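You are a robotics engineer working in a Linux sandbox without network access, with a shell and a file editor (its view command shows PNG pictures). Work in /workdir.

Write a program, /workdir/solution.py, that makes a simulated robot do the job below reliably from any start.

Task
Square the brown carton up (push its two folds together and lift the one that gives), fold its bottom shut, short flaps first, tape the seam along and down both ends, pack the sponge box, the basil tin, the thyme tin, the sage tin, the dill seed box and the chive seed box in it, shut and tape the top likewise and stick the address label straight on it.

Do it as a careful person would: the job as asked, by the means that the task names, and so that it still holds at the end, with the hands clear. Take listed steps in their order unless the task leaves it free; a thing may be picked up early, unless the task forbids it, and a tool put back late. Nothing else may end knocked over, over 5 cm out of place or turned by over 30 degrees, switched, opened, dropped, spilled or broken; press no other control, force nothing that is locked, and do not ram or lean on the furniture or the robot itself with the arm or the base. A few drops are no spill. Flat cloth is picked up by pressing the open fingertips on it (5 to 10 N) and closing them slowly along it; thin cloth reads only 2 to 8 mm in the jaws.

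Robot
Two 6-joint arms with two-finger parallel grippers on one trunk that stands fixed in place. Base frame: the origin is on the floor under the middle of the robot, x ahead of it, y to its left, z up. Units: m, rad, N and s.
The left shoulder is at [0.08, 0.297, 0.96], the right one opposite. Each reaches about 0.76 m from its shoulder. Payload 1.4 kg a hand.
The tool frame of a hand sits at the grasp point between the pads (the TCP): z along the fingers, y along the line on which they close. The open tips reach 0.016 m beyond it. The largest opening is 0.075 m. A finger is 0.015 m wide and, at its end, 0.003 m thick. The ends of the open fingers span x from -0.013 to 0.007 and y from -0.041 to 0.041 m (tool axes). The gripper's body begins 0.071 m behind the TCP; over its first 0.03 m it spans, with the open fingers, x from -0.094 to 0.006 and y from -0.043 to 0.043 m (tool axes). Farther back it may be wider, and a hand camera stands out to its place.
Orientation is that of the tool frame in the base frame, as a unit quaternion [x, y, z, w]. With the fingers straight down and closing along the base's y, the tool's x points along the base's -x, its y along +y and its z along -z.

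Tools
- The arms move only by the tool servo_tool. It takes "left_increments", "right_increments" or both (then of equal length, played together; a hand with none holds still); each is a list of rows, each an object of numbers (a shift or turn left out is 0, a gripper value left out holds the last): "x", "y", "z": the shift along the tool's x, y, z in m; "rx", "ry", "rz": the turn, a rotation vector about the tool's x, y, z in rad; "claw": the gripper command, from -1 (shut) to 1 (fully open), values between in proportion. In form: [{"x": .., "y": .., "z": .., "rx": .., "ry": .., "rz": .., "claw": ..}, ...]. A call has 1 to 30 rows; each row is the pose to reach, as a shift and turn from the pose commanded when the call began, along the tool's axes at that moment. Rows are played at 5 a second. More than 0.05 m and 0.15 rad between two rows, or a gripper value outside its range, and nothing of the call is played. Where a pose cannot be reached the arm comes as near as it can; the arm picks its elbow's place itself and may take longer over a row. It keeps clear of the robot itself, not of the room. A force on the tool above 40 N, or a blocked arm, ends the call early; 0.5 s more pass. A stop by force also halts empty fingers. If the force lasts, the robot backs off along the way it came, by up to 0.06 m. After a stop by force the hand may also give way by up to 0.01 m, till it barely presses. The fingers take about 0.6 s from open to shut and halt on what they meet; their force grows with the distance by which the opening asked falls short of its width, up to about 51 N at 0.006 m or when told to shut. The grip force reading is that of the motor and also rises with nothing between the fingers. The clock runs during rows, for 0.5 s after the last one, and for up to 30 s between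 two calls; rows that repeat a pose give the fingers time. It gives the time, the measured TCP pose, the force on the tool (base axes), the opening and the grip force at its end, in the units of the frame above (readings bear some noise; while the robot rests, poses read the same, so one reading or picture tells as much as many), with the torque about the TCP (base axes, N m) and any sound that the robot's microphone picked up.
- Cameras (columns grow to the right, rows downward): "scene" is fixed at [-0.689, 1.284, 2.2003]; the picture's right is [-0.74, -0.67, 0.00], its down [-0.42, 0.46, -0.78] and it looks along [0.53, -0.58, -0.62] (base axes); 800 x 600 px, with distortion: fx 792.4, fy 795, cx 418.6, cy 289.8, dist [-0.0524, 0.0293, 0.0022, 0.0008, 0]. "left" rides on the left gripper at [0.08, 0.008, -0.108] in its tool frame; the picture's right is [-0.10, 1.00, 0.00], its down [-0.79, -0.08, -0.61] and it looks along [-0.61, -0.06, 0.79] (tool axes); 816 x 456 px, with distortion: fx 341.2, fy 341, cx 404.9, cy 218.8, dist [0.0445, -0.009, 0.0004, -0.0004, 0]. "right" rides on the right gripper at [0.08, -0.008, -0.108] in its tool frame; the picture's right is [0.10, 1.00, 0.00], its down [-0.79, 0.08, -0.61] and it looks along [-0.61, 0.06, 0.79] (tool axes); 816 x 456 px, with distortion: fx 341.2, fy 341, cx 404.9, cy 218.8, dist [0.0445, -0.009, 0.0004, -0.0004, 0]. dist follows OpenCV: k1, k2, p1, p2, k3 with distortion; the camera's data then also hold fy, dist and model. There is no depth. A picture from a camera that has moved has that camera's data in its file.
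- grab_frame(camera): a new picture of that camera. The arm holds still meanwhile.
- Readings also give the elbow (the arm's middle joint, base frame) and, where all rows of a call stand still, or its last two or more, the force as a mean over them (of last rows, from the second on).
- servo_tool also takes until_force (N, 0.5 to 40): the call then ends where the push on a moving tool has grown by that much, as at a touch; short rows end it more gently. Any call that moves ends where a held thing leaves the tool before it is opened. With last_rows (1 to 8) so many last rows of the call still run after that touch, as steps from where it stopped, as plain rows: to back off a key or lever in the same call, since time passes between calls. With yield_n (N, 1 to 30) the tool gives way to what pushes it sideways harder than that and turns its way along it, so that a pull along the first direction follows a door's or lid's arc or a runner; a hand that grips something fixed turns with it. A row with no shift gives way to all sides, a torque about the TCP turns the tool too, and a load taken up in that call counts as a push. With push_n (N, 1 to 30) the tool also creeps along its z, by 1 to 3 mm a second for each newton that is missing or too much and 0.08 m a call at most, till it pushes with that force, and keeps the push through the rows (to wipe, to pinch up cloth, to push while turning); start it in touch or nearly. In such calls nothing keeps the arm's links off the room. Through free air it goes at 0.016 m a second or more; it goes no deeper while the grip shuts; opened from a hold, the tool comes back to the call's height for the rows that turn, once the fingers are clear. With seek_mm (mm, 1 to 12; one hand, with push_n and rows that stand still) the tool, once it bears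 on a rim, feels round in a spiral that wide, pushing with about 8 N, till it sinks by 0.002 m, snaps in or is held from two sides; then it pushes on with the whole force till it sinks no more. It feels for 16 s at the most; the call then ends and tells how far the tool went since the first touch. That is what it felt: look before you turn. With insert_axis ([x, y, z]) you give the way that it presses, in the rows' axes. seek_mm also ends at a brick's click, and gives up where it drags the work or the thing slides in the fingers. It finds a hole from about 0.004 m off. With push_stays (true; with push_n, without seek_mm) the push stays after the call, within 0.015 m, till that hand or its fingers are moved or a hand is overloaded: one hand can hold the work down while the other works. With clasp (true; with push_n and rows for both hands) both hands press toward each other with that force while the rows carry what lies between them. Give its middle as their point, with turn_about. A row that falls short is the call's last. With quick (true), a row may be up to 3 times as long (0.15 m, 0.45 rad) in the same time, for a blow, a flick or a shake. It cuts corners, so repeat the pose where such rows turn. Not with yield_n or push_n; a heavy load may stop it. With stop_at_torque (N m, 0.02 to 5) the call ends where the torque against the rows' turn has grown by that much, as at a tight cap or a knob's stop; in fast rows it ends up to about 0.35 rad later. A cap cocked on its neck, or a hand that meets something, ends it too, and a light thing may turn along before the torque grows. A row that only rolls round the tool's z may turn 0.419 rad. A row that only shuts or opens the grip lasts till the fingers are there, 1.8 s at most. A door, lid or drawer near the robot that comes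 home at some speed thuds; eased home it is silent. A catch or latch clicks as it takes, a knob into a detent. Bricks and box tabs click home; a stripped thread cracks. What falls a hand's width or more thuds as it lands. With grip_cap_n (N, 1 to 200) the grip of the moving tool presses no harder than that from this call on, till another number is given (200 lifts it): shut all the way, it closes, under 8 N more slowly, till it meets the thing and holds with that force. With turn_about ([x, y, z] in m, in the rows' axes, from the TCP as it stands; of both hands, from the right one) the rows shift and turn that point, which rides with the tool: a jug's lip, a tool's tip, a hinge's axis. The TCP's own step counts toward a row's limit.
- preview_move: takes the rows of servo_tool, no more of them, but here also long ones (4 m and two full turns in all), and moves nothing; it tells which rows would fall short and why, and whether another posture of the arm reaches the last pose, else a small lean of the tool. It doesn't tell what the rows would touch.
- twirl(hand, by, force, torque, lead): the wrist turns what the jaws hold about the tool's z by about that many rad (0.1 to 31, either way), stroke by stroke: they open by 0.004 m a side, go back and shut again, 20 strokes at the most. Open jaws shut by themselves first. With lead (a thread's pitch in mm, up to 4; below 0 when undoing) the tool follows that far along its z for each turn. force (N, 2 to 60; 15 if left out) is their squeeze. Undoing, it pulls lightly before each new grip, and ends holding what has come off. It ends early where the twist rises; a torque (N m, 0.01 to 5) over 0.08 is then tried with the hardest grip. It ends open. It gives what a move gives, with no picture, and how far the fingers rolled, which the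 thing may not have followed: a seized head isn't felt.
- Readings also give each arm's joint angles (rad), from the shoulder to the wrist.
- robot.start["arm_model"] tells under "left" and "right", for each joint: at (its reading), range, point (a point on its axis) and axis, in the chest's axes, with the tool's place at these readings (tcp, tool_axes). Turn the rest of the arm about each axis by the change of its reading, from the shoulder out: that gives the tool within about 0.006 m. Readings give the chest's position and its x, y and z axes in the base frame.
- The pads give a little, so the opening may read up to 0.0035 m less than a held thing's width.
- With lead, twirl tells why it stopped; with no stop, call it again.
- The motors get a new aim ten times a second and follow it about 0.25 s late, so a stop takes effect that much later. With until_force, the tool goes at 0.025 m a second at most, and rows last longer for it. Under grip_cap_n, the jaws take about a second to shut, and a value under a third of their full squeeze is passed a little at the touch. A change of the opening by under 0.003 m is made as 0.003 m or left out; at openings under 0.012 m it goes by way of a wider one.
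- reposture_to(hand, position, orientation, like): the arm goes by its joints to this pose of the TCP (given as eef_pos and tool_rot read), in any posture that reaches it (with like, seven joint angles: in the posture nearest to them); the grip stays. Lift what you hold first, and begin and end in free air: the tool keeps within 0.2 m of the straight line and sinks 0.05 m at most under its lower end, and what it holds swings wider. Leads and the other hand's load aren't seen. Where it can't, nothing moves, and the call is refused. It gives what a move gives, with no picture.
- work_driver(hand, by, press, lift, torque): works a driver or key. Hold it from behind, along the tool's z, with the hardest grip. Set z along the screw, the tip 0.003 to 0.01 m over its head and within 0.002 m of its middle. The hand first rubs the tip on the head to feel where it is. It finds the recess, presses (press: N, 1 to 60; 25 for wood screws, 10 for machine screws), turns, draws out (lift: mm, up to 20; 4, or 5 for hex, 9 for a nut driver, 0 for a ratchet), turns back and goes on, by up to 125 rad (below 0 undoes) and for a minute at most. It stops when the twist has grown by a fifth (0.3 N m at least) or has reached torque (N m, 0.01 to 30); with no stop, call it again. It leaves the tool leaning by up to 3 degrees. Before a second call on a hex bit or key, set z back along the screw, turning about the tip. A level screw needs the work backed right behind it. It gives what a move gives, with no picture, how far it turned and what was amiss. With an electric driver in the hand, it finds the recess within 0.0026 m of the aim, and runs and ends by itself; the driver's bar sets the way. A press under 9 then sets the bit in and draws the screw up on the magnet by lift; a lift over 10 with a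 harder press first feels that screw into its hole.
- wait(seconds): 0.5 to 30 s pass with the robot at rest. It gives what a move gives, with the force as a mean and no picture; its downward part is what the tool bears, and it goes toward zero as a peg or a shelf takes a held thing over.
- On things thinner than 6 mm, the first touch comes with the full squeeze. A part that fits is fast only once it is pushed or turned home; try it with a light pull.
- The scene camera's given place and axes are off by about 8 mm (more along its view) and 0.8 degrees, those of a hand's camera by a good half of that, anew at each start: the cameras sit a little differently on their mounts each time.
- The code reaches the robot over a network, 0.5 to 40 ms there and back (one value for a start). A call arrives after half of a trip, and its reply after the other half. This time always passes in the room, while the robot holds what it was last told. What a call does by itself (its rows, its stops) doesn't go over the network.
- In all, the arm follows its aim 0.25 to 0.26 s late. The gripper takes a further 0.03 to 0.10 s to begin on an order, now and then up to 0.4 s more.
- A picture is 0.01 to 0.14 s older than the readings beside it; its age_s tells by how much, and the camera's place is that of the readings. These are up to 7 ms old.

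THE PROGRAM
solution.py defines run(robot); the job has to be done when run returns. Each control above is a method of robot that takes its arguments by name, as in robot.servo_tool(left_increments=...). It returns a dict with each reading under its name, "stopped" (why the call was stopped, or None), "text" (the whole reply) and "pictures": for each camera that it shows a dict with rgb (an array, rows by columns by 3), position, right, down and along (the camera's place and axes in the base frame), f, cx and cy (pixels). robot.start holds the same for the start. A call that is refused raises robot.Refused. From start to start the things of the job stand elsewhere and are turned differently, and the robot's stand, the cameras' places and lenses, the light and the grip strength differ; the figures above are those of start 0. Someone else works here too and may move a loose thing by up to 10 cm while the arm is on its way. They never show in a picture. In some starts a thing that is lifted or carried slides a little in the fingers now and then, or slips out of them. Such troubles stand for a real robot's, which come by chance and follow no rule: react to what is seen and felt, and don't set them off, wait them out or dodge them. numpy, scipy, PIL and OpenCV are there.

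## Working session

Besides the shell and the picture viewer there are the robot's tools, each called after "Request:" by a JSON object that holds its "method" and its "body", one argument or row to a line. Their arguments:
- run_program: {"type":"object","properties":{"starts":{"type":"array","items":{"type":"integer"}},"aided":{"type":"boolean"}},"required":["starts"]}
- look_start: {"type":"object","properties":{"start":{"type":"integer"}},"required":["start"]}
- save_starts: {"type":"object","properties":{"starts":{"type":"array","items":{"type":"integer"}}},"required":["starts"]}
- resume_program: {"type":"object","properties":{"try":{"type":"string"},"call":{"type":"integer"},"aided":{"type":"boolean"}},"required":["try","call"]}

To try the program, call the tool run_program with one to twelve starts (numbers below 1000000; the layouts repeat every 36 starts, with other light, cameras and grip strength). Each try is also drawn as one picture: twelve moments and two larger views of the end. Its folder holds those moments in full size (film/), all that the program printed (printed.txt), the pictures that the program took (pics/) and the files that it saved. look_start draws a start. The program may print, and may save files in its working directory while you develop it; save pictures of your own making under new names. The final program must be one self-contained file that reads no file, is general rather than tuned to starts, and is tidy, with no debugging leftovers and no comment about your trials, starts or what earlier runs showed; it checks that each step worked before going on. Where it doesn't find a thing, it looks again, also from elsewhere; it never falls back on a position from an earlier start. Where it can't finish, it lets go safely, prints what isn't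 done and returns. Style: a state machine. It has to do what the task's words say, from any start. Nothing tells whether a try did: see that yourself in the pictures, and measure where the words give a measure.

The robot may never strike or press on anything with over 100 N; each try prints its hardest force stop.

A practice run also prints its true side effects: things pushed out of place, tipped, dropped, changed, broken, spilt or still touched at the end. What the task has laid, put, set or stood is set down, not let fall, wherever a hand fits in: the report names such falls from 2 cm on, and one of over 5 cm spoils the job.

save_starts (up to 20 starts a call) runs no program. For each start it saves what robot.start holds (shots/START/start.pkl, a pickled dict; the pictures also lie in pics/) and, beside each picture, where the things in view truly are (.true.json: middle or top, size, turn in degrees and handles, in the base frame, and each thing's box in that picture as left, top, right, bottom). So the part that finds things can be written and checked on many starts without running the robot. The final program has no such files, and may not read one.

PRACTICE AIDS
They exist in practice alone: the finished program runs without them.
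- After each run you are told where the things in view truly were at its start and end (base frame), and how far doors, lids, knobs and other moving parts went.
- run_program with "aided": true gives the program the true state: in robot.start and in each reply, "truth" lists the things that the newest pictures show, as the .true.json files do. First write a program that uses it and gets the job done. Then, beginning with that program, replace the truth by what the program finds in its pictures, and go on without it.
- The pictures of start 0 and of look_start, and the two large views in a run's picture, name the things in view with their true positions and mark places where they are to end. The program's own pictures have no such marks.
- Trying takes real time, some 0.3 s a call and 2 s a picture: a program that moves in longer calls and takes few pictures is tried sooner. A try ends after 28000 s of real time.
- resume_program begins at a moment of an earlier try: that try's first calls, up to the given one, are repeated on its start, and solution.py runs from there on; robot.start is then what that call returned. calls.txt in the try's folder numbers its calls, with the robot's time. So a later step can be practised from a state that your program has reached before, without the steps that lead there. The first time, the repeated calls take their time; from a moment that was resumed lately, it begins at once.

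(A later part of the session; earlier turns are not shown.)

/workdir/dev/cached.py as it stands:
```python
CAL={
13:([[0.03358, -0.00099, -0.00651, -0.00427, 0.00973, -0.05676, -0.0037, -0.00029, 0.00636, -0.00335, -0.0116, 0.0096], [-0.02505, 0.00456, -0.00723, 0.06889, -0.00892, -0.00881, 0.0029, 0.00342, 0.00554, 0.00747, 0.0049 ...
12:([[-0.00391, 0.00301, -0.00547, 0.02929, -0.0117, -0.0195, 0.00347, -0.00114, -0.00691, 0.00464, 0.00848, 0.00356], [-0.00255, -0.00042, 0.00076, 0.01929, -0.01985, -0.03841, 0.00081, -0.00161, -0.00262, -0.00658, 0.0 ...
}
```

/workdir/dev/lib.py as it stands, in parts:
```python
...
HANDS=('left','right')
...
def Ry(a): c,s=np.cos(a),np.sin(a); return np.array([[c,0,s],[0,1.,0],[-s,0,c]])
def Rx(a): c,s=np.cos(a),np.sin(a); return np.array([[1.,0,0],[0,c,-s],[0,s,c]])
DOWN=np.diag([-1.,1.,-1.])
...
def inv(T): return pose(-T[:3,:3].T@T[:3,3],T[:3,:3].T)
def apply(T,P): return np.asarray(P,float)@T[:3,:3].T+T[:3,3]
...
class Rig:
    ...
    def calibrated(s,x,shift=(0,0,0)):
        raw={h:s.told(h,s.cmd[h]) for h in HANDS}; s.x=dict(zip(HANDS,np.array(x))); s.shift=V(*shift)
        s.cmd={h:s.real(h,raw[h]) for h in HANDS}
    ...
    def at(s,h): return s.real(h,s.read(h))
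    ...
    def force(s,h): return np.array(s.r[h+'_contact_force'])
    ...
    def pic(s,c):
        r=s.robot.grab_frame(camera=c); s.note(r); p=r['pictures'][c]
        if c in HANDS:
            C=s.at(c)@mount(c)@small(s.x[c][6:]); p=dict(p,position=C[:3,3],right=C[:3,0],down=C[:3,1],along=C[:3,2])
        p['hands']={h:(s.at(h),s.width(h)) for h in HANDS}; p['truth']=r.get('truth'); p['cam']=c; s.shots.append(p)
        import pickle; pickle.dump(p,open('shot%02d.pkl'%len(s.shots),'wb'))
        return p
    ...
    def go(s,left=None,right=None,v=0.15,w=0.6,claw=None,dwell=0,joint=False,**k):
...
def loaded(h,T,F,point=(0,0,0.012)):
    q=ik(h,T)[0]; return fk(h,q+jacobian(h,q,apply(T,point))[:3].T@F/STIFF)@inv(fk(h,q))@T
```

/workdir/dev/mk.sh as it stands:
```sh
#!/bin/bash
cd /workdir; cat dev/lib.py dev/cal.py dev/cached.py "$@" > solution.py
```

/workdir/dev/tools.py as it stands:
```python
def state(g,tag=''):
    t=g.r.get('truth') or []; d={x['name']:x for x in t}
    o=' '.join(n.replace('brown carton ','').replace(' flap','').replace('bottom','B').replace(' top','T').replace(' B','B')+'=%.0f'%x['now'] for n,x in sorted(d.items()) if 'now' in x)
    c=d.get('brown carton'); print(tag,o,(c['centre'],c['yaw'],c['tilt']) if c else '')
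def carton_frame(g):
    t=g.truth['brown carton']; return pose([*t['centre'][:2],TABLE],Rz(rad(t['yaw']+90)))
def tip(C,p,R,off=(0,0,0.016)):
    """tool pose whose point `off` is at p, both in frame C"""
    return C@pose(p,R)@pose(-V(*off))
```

Request:
{"method": "run_program", "body": {
  "starts": [13],
  "aided": true
}}

```text
start 13: the program ran to its end; ended at 25 s after 15 calls; force stops 0; side effects: none; picture: runs/011_start13/film.png
truly, at the start (base frame, m): brown carton middle [0.397, 0.074, 0.742], turned -80.0 degrees; sponge box middle [0.458, 0.271, 0.77], turned 175.0 degrees; brown carton inside top [0.353, 0.067, 0.818], turned -80.0 degrees; basil tin middle [0.385, 0.453, 0.765], turned 164.0 degrees; thyme tin middle [0.373, 0.366, 0.765], turned 172.0 degrees; sage tin middle [0.361, 0.279, 0.765], turned -180.0 degrees; dill seed box middle [0.482, 0.442, 0.761], turned 169.0 degrees; chive seed box middle [0.471, 0.36, 0.761], turned 172.0 degrees; address label middle [0.402, -0.449, 0.824], turned -90.0 degrees; brown carton front bottom flap middle [0.309, 0.059, 0.742], turned to 0.0 degrees (shut 90.0, open 0.0); brown carton left bottom flap middle [0.307, 0.094, 0.748], turned to 0.0 degrees (shut 90.0, open 0.0); brown carton back bottom flap middle [0.334, -0.089, 0.751], turned to 0.0 degrees (shut 90.0, open 0.0); goods board middle [0.423, 0.359, 0.744], turned 172.0 degrees; brown carton left wall middle [0.391, 0.109, 0.748], turned to 2.0 degrees (shut 90.0, open 0.0); brown carton back wall middle [0.422, -0.074, 0.751], turned to 178.0 degrees (shut 90.0, open 0.0); brown carton left top flap middle [0.474, 0.123, 0.748], turned to 0.0 degrees (shut 90.0, open 0.0)
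truly, at the end (base frame, m): brown carton middle [0.398, 0.07, 0.742], turned -80.0 degrees; sponge box middle [0.458, 0.271, 0.77], turned 175.0 degrees; brown carton inside top [0.354, 0.062, 0.819], turned -80.0 degrees; basil tin middle [0.385, 0.453, 0.765], turned 164.0 degrees; thyme tin middle [0.373, 0.366, 0.765], turned 172.0 degrees; sage tin middle [0.361, 0.279, 0.765], turned -180.0 degrees; dill seed box middle [0.482, 0.442, 0.761], turned 169.0 degrees; chive seed box middle [0.471, 0.36, 0.761], turned 172.0 degrees; address label middle [0.402, -0.449, 0.824], turned -90.0 degrees; brown carton right wall middle [0.43, -0.112, 0.744], turned to 2.0 degrees (shut 90.0, open 0.0); green tape gun middle [0.407, -0.313, 0.778], turned 0.0 degrees; brown carton back wall middle [0.424, -0.078, 0.751], turned to 178.0 degrees (shut 90.0, open 0.0); brown carton right bottom flap middle [0.346, -0.127, 0.744], turned to -0.1 degrees (shut 90.0, open 0.0); brown carton back top flap middle [0.511, -0.062, 0.751], turned to 0.2 degrees (shut 90.0, open 0.0); brown carton left wall middle [0.391, 0.105, 0.748], turned to 2.0 degrees (shut 90.0, open 0.0); brown carton back bottom flap middle [0.336, -0.093, 0.751], turned to 0.3 degrees (shut 90.0, open 0.0)
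truly, parts that move: brown carton front bottom flap turns from 90 (shut) to 0 (open) degrees: 0 at the start, 0 to 0 on the way, 0 at the end; brown carton left bottom flap turns from 90 (shut) to 0 (open) degrees: 0 at the start, 0 to 0 on the way, 0 at the end; brown carton back bottom flap turns from 90 (shut) to 0 (open) degrees: 0 at the start, 0 to 0.3 on the way, 0.3 at the end; brown carton left wall turns from 90 (shut) to 0 (open) degrees: 2 at the start, 2 to 2 on the way, 2 at the end; brown carton back wall turns from 90 (shut) to 0 (open) degrees: 178 at the start, 178 to 178 on the way, 178 at the end; brown carton left top flap turns from 90 (shut) to 0 (open) degrees: 0 at the start, 0 to 0 on the way, 0 at the end; brown carton front top flap turns from 90 (shut) to 0 (open) degrees: 0 at the start, 0 to 0 on the way, 0 at the end; brown carton right wall turns from 90 (shut) to 0 (open) degrees: 2 at the start, 2 to 2 on the way, 2 at the end
463 0.7886] err=[-8.4 19.9 -8.7] rot=[5.4 1.9 0.5] F=[-0.9  5.9 -1.9] w=0.075 g=0.0 
push6 t=9.6 right p=[ 0.4388 -0.1822  0.7589] err=[  2.7 -17.3  -1.1] rot=[-5.  -0.7 -0.4] F=[ 1.4 -5.4  1. ] w=0.0 g=37.8 
 back wall=178 frontB=0 frontT=0 leftB=0 leftT=0 left wall=2 ([0.398, 0.072, 0.757], -80.0, 3)
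push9 t=11.1 left p=[0.3796 0.1456 0.7885] err=[-14.7  30.  -14.3] rot=[8.2 2.7 0.9] F=[ 0.2  8.7 -1.2] w=0.075 g=0.2 
push9 t=11.1 right p=[ 0.4398 -0.1805  0.76  ] err=[  4.9 -26.   -1.6] rot=[-7.7 -1.3 -0.6] F=[ -1.2 -10.1   0.3] w=0.0 g=38.5 
 back wall=178 frontB=0 frontT=0 leftB=0 leftT=0 left wall=2 ([0.397, 0.072, 0.757], -80.0, 3)
push12 t=12.7 left p=[0.3827 0.144  0.7904] err=[-15.8  39.1 -18.6] rot=[11.1  3.3  1.6] F=[-1.4 12.1 -0.3] w=0.075 g=0.2 
push12 t=12.7 right p=[ 0.4397 -0.1804  0.7595] err=[  6.2 -36.1  -4.1] rot=[-10.2  -1.8  -0.8] F=[ -1.3 -13.    1.2] w=0.0 g=37.5 
 back wall=178 frontB=0 frontT=0 leftB=0 leftT=0 left wall=2 ([0.4, 0.072, 0.758], -80.0, 3)
push16 t=14.3 left p=[0.3835 0.1426 0.7914] err=[-20.   51.4 -26.6] rot=[15.1  4.4  2.4] F=[-6.5 16.8 -1. ] w=0.0752 g=0.5 
push16 t=14.3 right p=[ 0.4388 -0.1791  0.7592] err=[  7.6 -48.1  -7.9] rot=[-13.6  -2.6  -1.5] F=[  5.8 -14.9  -2.3] w=0.0 g=38.0 
 back wall=178 frontB=0 frontT=0 leftB=0 leftT=0 left wall=2 ([0.4, 0.072, 0.758], -81.0, 4)
arc15 t=16.5 left p=[0.3795 0.1422 0.8165] err=[-6.2 12.2 -4.9] rot=[ 3.5  1.2 -0. ] F=[ 0.7  4.  -2.7] w=0.075 g=0.2 
arc15 t=16.5 right p=[ 0.439  -0.1851  0.758 ] err=[ 1.8 -9.8 -0.9] rot=[-2.5 -0.3  0.3] F=[-2.7 -4.6  2.7] w=0.0 g=37.7 
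 back wall=178 frontB=0 frontT=0 leftB=0 leftT=0 left wall=2 right wall=2 ([0.397, 0.069, 0.777], -80.0, 8)
arc25 t=18.5 left p=[0.3783 0.135  0.8492] err=[-9.7 18.2 -8.3] rot=[ 5.3  1.8 -0.1] F=[-1.3  5.9 -2.1] w=0.075 g=0.2 
arc25 t=18.5 right p=[ 0.4391 -0.1853  0.758 ] err=[  1.9 -10.   -0.9] rot=[-2.6 -0.3  0.3] F=[-2.6 -4.9  2.2] w=0.0 g=38.7 
 back wall=178 frontB=0 frontT=0 leftB=0 leftT=0 left wall=2 right wall=2 ([0.396, 0.065, 0.801], -80.0, 13)
arc35 t=20.5 left p=[0.3789 0.1238 0.8809] err=[-12.5  26.1  -9.9] rot=[ 7.5  2.3 -0.2] F=[-2.4  9.  -0.4] w=0.075 g=0.4 
arc35 t=20.5 right p=[ 0.4394 -0.1863  0.7584] err=[  2.2 -10.9  -0.6] rot=[-2.9 -0.3  0.2] F=[ 0.6 -4.4  2.2] w=0.0 g=38.5 
 back wall=178 frontB=0 frontT=0 leftB=0 leftT=0 left wall=2 right wall=2 ([0.397, 0.058, 0.824], -79.0, 18)
 backB=0 backT=0 back wall=178 left wall=2 rightB=-0 right wall=2 ([0.398, 0.07, 0.742], -80.0, 0)
```

```bash
cd /workdir; cat > dev/e4.py <<'EOF'
def run(robot):
    g=Rig(robot); g.calibrated(*CAL[13]); C=carton_frame(g); Y=C[:3,1]
    RL=Ry(-0.15)@DOWN
    R=lambda y,z,f=0,t=0.5:loaded('right',tip(C,(-0.01,y,z),Rx(t)@RL),Y*f)
    L=lambda y,z,f=0,t=0.5:loaded('left',tip(C,(-0.01,y,z),Rx(-t)@RL),-Y*f)
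    def ang(): return [t['now'] for t in g.r['truth'] if t['name'].endswith('wall')][:2]
    g.go(left=L(0.14,0.1),right=R(-0.275,0.1,0,0),joint=True,claw=-1)
    g.go(left=L(0.14,0.003),right=R(-0.275,0.004,0,0),v=0.08)
    g.go(right=R(-0.245,0.004,1,0),v=0.03); g.go(right=R(-0.255,0.004,0,0.4),v=0.03)
    C=carton_frame(g); Y=C[:3,1]; state(g); g.pic('right'); g.pic('left')
    for zl,zr in ((0.002,0.007),(0.002,0.009),(0.002,0.005),(0.004,0.007)):
        g.go(left=L(0.117,zl),right=R(-0.267,zr),v=0.03,dwell=1)
        g.go(left=L(0.112,zl,4),right=R(-0.262,zr,4),v=0.03,dwell=1)
        print('tips',[(apply(inv(C)@g.at(h),(0,0,0.016))*1e3).round(1) for h in HANDS])
        for f in (10,18,26):
            g.go(left=L(0.112,zl,f),right=R(-0.262,zr+0.012,f),v=0.03,dwell=2); print(f,ang(),g.force('left'),g.force('right'),[(apply(inv(C)@g.at(h),(0,0,0.016))*1e3).round(1) for h in HANDS],g.truth['brown carton']['tilt'])
            if g.truth['brown carton left wall']['now']>4: g.pic('right'); g.pic('scene'); return
        g.pic('right')
        g.go(left=L(0.112,zl,2),right=R(-0.262,zr,2),v=0.05)
        g.go(left=L(0.12,zl),right=R(-0.27,zr),v=0.05); C=carton_frame(g)
EOF
dev/mk.sh dev/tools.py dev/e4.py
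```

```text
(no output)
```

Request:
{"method": "run_program", "body": {
  "starts": [13],
  "aided": true
}}

```text
start 13: the program ran to its end; ended at 12 s after 11 calls; force stops 0; side effects: carton is still touched; carton right is still touched; carton back is still touched; carton left is still touched; picture: runs/012_start13/film.png
truly, at the start (base frame, m): brown carton middle [0.397, 0.074, 0.742], turned -80.0 degrees; sponge box middle [0.458, 0.271, 0.77], turned 175.0 degrees; brown carton inside top [0.353, 0.067, 0.818], turned -80.0 degrees; basil tin middle [0.385, 0.453, 0.765], turned 164.0 degrees; thyme tin middle [0.373, 0.366, 0.765], turned 172.0 degrees; sage tin middle [0.361, 0.279, 0.765], turned -180.0 degrees; dill seed box middle [0.482, 0.442, 0.761], turned 169.0 degrees; chive seed box middle [0.471, 0.36, 0.761], turned 172.0 degrees; address label middle [0.402, -0.449, 0.824], turned -90.0 degrees; brown carton front bottom flap middle [0.309, 0.059, 0.742], turned to 0.0 degrees (shut 90.0, open 0.0); brown carton left bottom flap middle [0.307, 0.094, 0.748], turned to 0.0 degrees (shut 90.0, open 0.0); brown carton back bottom flap middle [0.334, -0.089, 0.751], turned to 0.0 degrees (shut 90.0, open 0.0); goods board middle [0.423, 0.359, 0.744], turned 172.0 degrees; brown carton left wall middle [0.391, 0.109, 0.748], turned to 2.0 degrees (shut 90.0, open 0.0); brown carton back wall middle [0.422, -0.074, 0.751], turned to 178.0 degrees (shut 90.0, open 0.0); brown carton left top flap middle [0.474, 0.123, 0.748], turned to 0.0 degrees (shut 90.0, open 0.0)
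truly, at the end (base frame, m): brown carton middle [0.392, 0.084, 0.742], turned -81.0 degrees; sponge box middle [0.458, 0.272, 0.77], turned 175.0 degrees; brown carton inside top [0.348, 0.077, 0.819], turned -81.0 degrees; thyme tin middle [0.373, 0.366, 0.765], turned 172.0 degrees; sage tin middle [0.362, 0.279, 0.765], turned -180.0 degrees; dill seed box middle [0.482, 0.442, 0.761], turned 170.0 degrees; chive seed box middle [0.471, 0.361, 0.761], turned 172.0 degrees; address label middle [0.402, -0.449, 0.824], turned -90.0 degrees; brown carton left wall middle [0.386, 0.119, 0.753], turned to 5.4 degrees (shut 90.0, open 0.0); brown carton right wall middle [0.421, -0.099, 0.75], turned to 5.4 degrees (shut 90.0, open 0.0); brown carton left bottom flap middle [0.302, 0.106, 0.753], turned to 0.0 degrees (shut 90.0, open 0.0); brown carton back wall middle [0.415, -0.063, 0.761], turned to 174.6 degrees (shut 90.0, open 0.0); brown carton right bottom flap middle [0.337, -0.112, 0.75], turned to -0.0 degrees (shut 90.0, open 0.0); brown carton left top flap middle [0.47, 0.133, 0.753], turned to 0.0 degrees (shut 90.0, open 0.0); green tape gun middle [0.407, -0.313, 0.778], turned 0.0 degrees; brown carton front bottom flap middle [0.304, 0.07, 0.742], turned to 0.0 degrees (shut 90.0, open 0.0)
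truly, parts that move: brown carton front bottom flap turns from 90 (shut) to 0 (open) degrees: 0 at the start, 0 to 0 on the way, 0 at the end; brown carton left bottom flap turns from 90 (shut) to 0 (open) degrees: 0 at the start, 0 to 0 on the way, 0 at the end; brown carton back bottom flap turns from 90 (shut) to 0 (open) degrees: 0 at the start, 0 to 0 on the way, 0 at the end; brown carton left wall turns from 90 (shut) to 0 (open) degrees: 2 at the start, 2 to 5.4 on the way, 5.4 at the end; brown carton back wall turns from 90 (shut) to 0 (open) degrees: 178 at the start, 174.6 to 178 on the way, 174.6 at the end; brown carton left top flap turns from 90 (shut) to 0 (open) degrees: 0 at the start, 0 to 0 on the way, 0 at the end; brown carton back top flap turns from 90 (shut) to 0 (open) degrees: 0 at the start, 0 to 0 on the way, 0 at the end; brown carton right wall turns from 90 (shut) to 0 (open) degrees: 2 at the start, 2 to 5.4 on the way, 5.4 at the end
 backT=0 back wall=178 frontB=0 leftB=0 leftT=0 left wall=2 ([0.393, 0.087, 0.742], -81.0, 0)
tips [array([-10. , 110.4,   3.8]), array([  -6.7, -258.3,   10.2])]
10 [5.3, 5.3] [ 1.2 11.  -1.6] [ 6.3 -9.7 -2.5] [array([-11.2, 108. ,   4.7]), array([ -10.1, -256.2,   21.2])] 0
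```

```bash
cd /workdir; ls; ls dev; wc -l dev/*.py
```

```text
dev
pics
runs
shots
solution.py
start0
ba.py
ba2.py
ba3.py
base0.py
cached.py
cal.py
cal12.pkl
cal13.pkl
e1.py
e2.py
e3.py
e4.py
e5.py
lib.py
mk.sh
mont.py
sm.py
tools.py
vis.py
   47 dev/ba.py
   34 dev/ba2.py
   32 dev/ba3.py
   35 dev/base0.py
    4 dev/cached.py
   80 dev/cal.py
   19 dev/e1.py
   20 dev/e2.py
   11 dev/e3.py
   20 dev/e4.py
   13 dev/e5.py
  129 dev/lib.py
   16 dev/mont.py
   19 dev/sm.py
    9 dev/tools.py
   38 dev/vis.py
  526 total
```

```bash
cd /workdir; cat dev/lib.py; cat dev/tools.py; cat dev/e4.py; cat dev/mk.sh
```

```text
import numpy as np, time, cv2
from scipy.spatial.transform import Rotation as Rot
from scipy.linalg import block_diag
np.set_printoptions(precision=4, suppress=True, linewidth=200)
HANDS=('left','right')
SIDE={'left':-1.0,'right':1.0}
TABLE=0.74
def rv(v): return Rot.from_rotvec(v).as_matrix()
def logr(R): return Rot.from_matrix(R).as_rotvec()
def Rz(a): c,s=np.cos(a),np.sin(a); return np.array([[c,-s,0],[s,c,0],[0,0,1.]])
def Ry(a): c,s=np.cos(a),np.sin(a); return np.array([[c,0,s],[0,1.,0],[-s,0,c]])
def Rx(a): c,s=np.cos(a),np.sin(a); return np.array([[1.,0,0],[0,c,-s],[0,s,c]])
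DOWN=np.diag([-1.,1.,-1.])
rad=np.radians; deg=np.degrees
def V(*a): return np.array(a,float)
def unit(v): v=np.asarray(v,float); return v/np.linalg.norm(v)
def pose(p=(0,0,0),R=np.eye(3)):
    T=np.eye(4); T[:3,:3]=R; T[:3,3]=p; return T
def inv(T): return pose(-T[:3,:3].T@T[:3,3],T[:3,:3].T)
def apply(T,P): return np.asarray(P,float)@T[:3,:3].T+T[:3,3]
def shifted(T,d): return pose(T[:3,3]+d,T[:3,:3])
def blend(A,B,t): return pose(A[:3,3]+(B[:3,3]-A[:3,3])*t,A[:3,:3]@rv(logr(A[:3,:3].T@B[:3,:3])*t))
def aim(z,x):
    z=unit(z); x=unit(np.asarray(x,float)-z*np.dot(z,x)); return np.column_stack([x,np.cross(z,x),z])
LIM=np.array([[-2.58,3.02],[-1.536,2.06],[0.035,3.054],[-1.536,1.536],[0.035,3.107],[-2.06,2.06]])
TIP=V(0.044,0,0.1663)
def chain(h,q):
    s=SIDE[h]; A=Rz(s*q[0]); b=V(0.06,-0.3*s,0.96)
    sh=b+A@V(0.02,0,0); el=sh+A@Ry(q[1])@V(0,0,0.264); fa=el+A@Ry(q[1]+q[2])@V(-0.06,0,0.245)
    B=A@Ry(q[1]+q[2]+q[3]); w=fa+B@V(0,0,0.074); R=B@Rx(s*(q[4]-np.pi/2))@Rz(s*q[5])
    return [sh,el,fa,w],B,pose(w+R@TIP,R)
def fk(h,q): return chain(h,q)[2]
def ik(h,T):
    s=SIDE[h]; R=T[:3,:3]; w=T[:3,3]-R@TIP-V(0.06,-0.3*s,0.96)
    a=np.arctan2(w[1],w[0]); M=Rz(-a)@R
    b=np.arcsin(np.clip(-M[1,2],-1,1)); pitch=np.arctan2(M[0,2],M[2,2])
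    if pitch<-1: pitch+=2*np.pi
    roll=np.arctan2(M[1,0],M[1,1])
    r=np.hypot(w[0],w[1])-0.02-0.074*np.sin(pitch); z=w[2]-0.074*np.cos(pitch)
    l1,l2=0.264,np.hypot(0.06,0.245); d=np.hypot(r,z)
    bend=np.arccos(np.clip((d*d-l1*l1-l2*l2)/(2*l1*l2),-1,1))
    q2=np.arctan2(r,z)-np.arctan2(l2*np.sin(bend),l1+l2*np.cos(bend)); q3=bend+np.arctan2(0.06,0.245)
    q=V(s*a,q2,q3,pitch-q2-q3,s*b+np.pi/2,s*roll)
    margin=min((q-LIM[:,0]).min(),(LIM[:,1]-q).min(),(l1+l2-0.002-d)*10)
    return q,margin
def room(h,T): return ik(h,T)[1]
class Rig:
    def __init__(s,robot):
        s.robot=robot; s.r=robot.start; s.truth={}; s.shots=[]; s.note(s.r)
        s.x={h:np.zeros(12) for h in HANDS}; s.shift=np.zeros(3)
        s.cmd={h:s.at(h) for h in HANDS}
    def calibrated(s,x,shift=(0,0,0)):
        raw={h:s.told(h,s.cmd[h]) for h in HANDS}; s.x=dict(zip(HANDS,np.array(x))); s.shift=V(*shift)
        s.cmd={h:s.real(h,raw[h]) for h in HANDS}
    def real(s,h,T):
        q=ik(h,T)[0]; return shifted(fk(h,q+s.x[h][:6]+droop(h,q))@inv(fk(h,q))@T,s.shift)
    def told(s,h,T):
        G=T
        for _ in range(4): G=G@inv(s.real(h,G))@T
        return G
    def note(s,r):
        for t in r.get('truth') or []: s.truth[t['name']]=t
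    def take(s,r): s.r=r; s.note(r); return r
    def at(s,h): return s.real(h,s.read(h))
    def read(s,h): return pose(s.r[h+'_eef_pos'],Rot.from_quat(s.r[h+'_tool_rot']).as_matrix())
    def q(s,h): return np.delete(np.array(s.r[h+'_joint angles']),2)
    def force(s,h): return np.array(s.r[h+'_contact_force'])
    def width(s,h): return s.r[h+'_gripper_width']
    def pic(s,c):
        r=s.robot.grab_frame(camera=c); s.note(r); p=r['pictures'][c]
        if c in HANDS:
            C=s.at(c)@mount(c)@small(s.x[c][6:]); p=dict(p,position=C[:3,3],right=C[:3,0],down=C[:3,1],along=C[:3,2])
        p['hands']={h:(s.at(h),s.width(h)) for h in HANDS}; p['truth']=r.get('truth'); p['cam']=c; s.shots.append(p)
        import pickle; pickle.dump(p,open('shot%02d.pkl'%len(s.shots),'wb'))
        return p
    def play(s,rows,**k):
        """rows: list of {hand:(T,claw)}"""
        for a in range(0,len(rows),30):
            part=rows[a:a+30]; args={}
            for h in part[0]:
                C=inv(s.told(h,s.cmd[h])); out=[]
                for row in part:
                    D=C@s.told(h,row[h][0]); o=dict(zip(('x','y','z','rx','ry','rz'),map(float,[*D[:3,3],*logr(D[:3,:3])])))
                    if row[h][1] is not None: o['claw']=float(row[h][1])
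                    out.append(o)
                args[h+'_increments']=out
            r=s.take(s.robot.servo_tool(**args,**k))
            odd=[f'{x}: {r[x]}' for x in r if 'reach' in x or 'short' in x]
            if r['stopped'] or odd:
                print('  STOP',r['clock'],r['stopped'],odd)
                for h in part[0]: s.cmd[h]=s.at(h)
                return False
            for h in part[0]: s.cmd[h]=part[-1][h][0]
        return True
    def go(s,left=None,right=None,v=0.15,w=0.6,claw=None,dwell=0,joint=False,**k):
        tg={h:(t if isinstance(t,list) else [t]) for h,t in zip(HANDS,(left,right)) if t is not None}
        if not isinstance(claw,dict): claw={h:claw for h in tg}
        cur={h:s.cmd[h] for h in tg}; rows=[]
        for i in range(max(map(len,tg.values()))):
            nx={h:tg[h][min(i,len(tg[h])-1)] for h in tg}
            for h in tg:
                if room(h,s.told(h,nx[h]))<0: print('  UNREACHABLE',h,nx[h][:3,3],ik(h,nx[h]))
            n=1
            while True:
                seg=[]
                for j in range(n+1):
                    seg.append({h:(fk(h,ik(h,cur[h])[0]*(1-j/n)+ik(h,nx[h])[0]*j/n) if joint and 0<j<n else blend(cur[h],nx[h],j/n),claw.get(h)) for h in tg})
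                worst=max(max(np.linalg.norm(a[h][0][:3,3]-b[h][0][:3,3])/(v*0.2),np.linalg.norm(logr(a[h][0][:3,:3].T@b[h][0][:3,:3]))/(w*0.2)) for a,b in zip(seg,seg[1:]) for h in tg)
                if worst<=1.0001: break
                n=max(n+1,int(np.ceil(n*worst-1e-3)))
            rows+=seg[1:]; cur=nx
        return s.play(rows+[rows[-1]]*dwell,**k)
    def claw(s,h,c,n=3,**k): return s.play([{h:(s.cmd[h],c)}]*n,**k)
    def show(s,tag='',hands=HANDS):
        for h in hands:
            T=s.at(h); C=s.cmd[h]
            print(f"{tag} t={s.r['clock']} {h} p={T[:3,3]} err={np.round((T[:3,3]-C[:3,3])*1e3,1)} rot={np.round(deg(logr(T[:3,:3]@C[:3,:3].T)),1)} F={s.force(h)} w={s.width(h)} g={s.r[h+'_grasp_force']}", s.r.get('sound',''))
def mount(h):
    sg=SIDE[h]; return pose([0.08,-0.008*sg,-0.1077],aim([-0.609,0.059*sg,0.791],[0.097*sg,0.9953,0]))
def lookat(h,eye,target,up=V(0,0,1)):
    f=unit(V(*target)-V(*eye))
    return pose(eye,aim(f,np.cross(up,f)))@inv(mount(h))
def jacobian(h,q,point):
    (sh,el,fa,w),B,T=chain(h,q); s=SIDE[h]
    axes=[(V(0.06,-0.3*s,0),V(0,0,s)),(sh,B[:,1]),(el,B[:,1]),(fa,B[:,1]),(w,s*B[:,0]),(w,s*T[:3,2])]
    return np.array([np.r_[np.cross(a,point-o),a] for o,a in axes]).T
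STIFF=V(350,350,300,11,10.5,11)
def loaded(h,T,F,point=(0,0,0.012)):
    q=ik(h,T)[0]; return fk(h,q+jacobian(h,q,apply(T,point))[:3].T@F/STIFF)@inv(fk(h,q))@T
def state(g,tag=''):
    t=g.r.get('truth') or []; d={x['name']:x for x in t}
    o=' '.join(n.replace('brown carton ','').replace(' flap','').replace('bottom','B').replace(' top','T').replace(' B','B')+'=%.0f'%x['now'] for n,x in sorted(d.items()) if 'now' in x)
    c=d.get('brown carton'); print(tag,o,(c['centre'],c['yaw'],c['tilt']) if c else '')
def carton_frame(g):
    t=g.truth['brown carton']; return pose([*t['centre'][:2],TABLE],Rz(rad(t['yaw']+90)))
def tip(C,p,R,off=(0,0,0.016)):
    """tool pose whose point `off` is at p, both in frame C"""
    return C@pose(p,R)@pose(-V(*off))
def run(robot):
    g=Rig(robot); g.calibrated(*CAL[13]); C=carton_frame(g); Y=C[:3,1]
    RL=Ry(-0.15)@DOWN
    R=lambda y,z,f=0,t=0.5:loaded('right',tip(C,(-0.01,y,z),Rx(t)@RL),Y*f)
    L=lambda y,z,f=0,t=0.5:loaded('left',tip(C,(-0.01,y,z),Rx(-t)@RL),-Y*f)
    def ang(): return [t['now'] for t in g.r['truth'] if t['name'].endswith('wall')][:2]
    g.go(left=L(0.14,0.1),right=R(-0.275,0.1,0,0),joint=True,claw=-1)
    g.go(left=L(0.14,0.003),right=R(-0.275,0.004,0,0),v=0.08)
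    g.go(right=R(-0.245,0.004,1,0),v=0.03); g.go(right=R(-0.255,0.004,0,0.4),v=0.03)
    C=carton_frame(g); Y=C[:3,1]; state(g); g.pic('right'); g.pic('left')
    for zl,zr in ((0.002,0.007),(0.002,0.009),(0.002,0.005),(0.004,0.007)):
        g.go(left=L(0.117,zl),right=R(-0.267,zr),v=0.03,dwell=1)
        g.go(left=L(0.112,zl,4),right=R(-0.262,zr,4),v=0.03,dwell=1)
        print('tips',[(apply(inv(C)@g.at(h),(0,0,0.016))*1e3).round(1) for h in HANDS])
        for f in (10,18,26):
            g.go(left=L(0.112,zl,f),right=R(-0.262,zr+0.012,f),v=0.03,dwell=2); print(f,ang(),g.force('left'),g.force('right'),[(apply(inv(C)@g.at(h),(0,0,0.016))*1e3).round(1) for h in HANDS],g.truth['brown carton']['tilt'])
            if g.truth['brown carton left wall']['now']>4: g.pic('right'); g.pic('scene'); return
        g.pic('right')
        g.go(left=L(0.112,zl,2),right=R(-0.262,zr,2),v=0.05)
        g.go(left=L(0.12,zl),right=R(-0.27,zr),v=0.05); C=carton_frame(g)
#!/bin/bash
cd /workdir; cat dev/lib.py dev/cal.py dev/cached.py "$@" > solution.py
```

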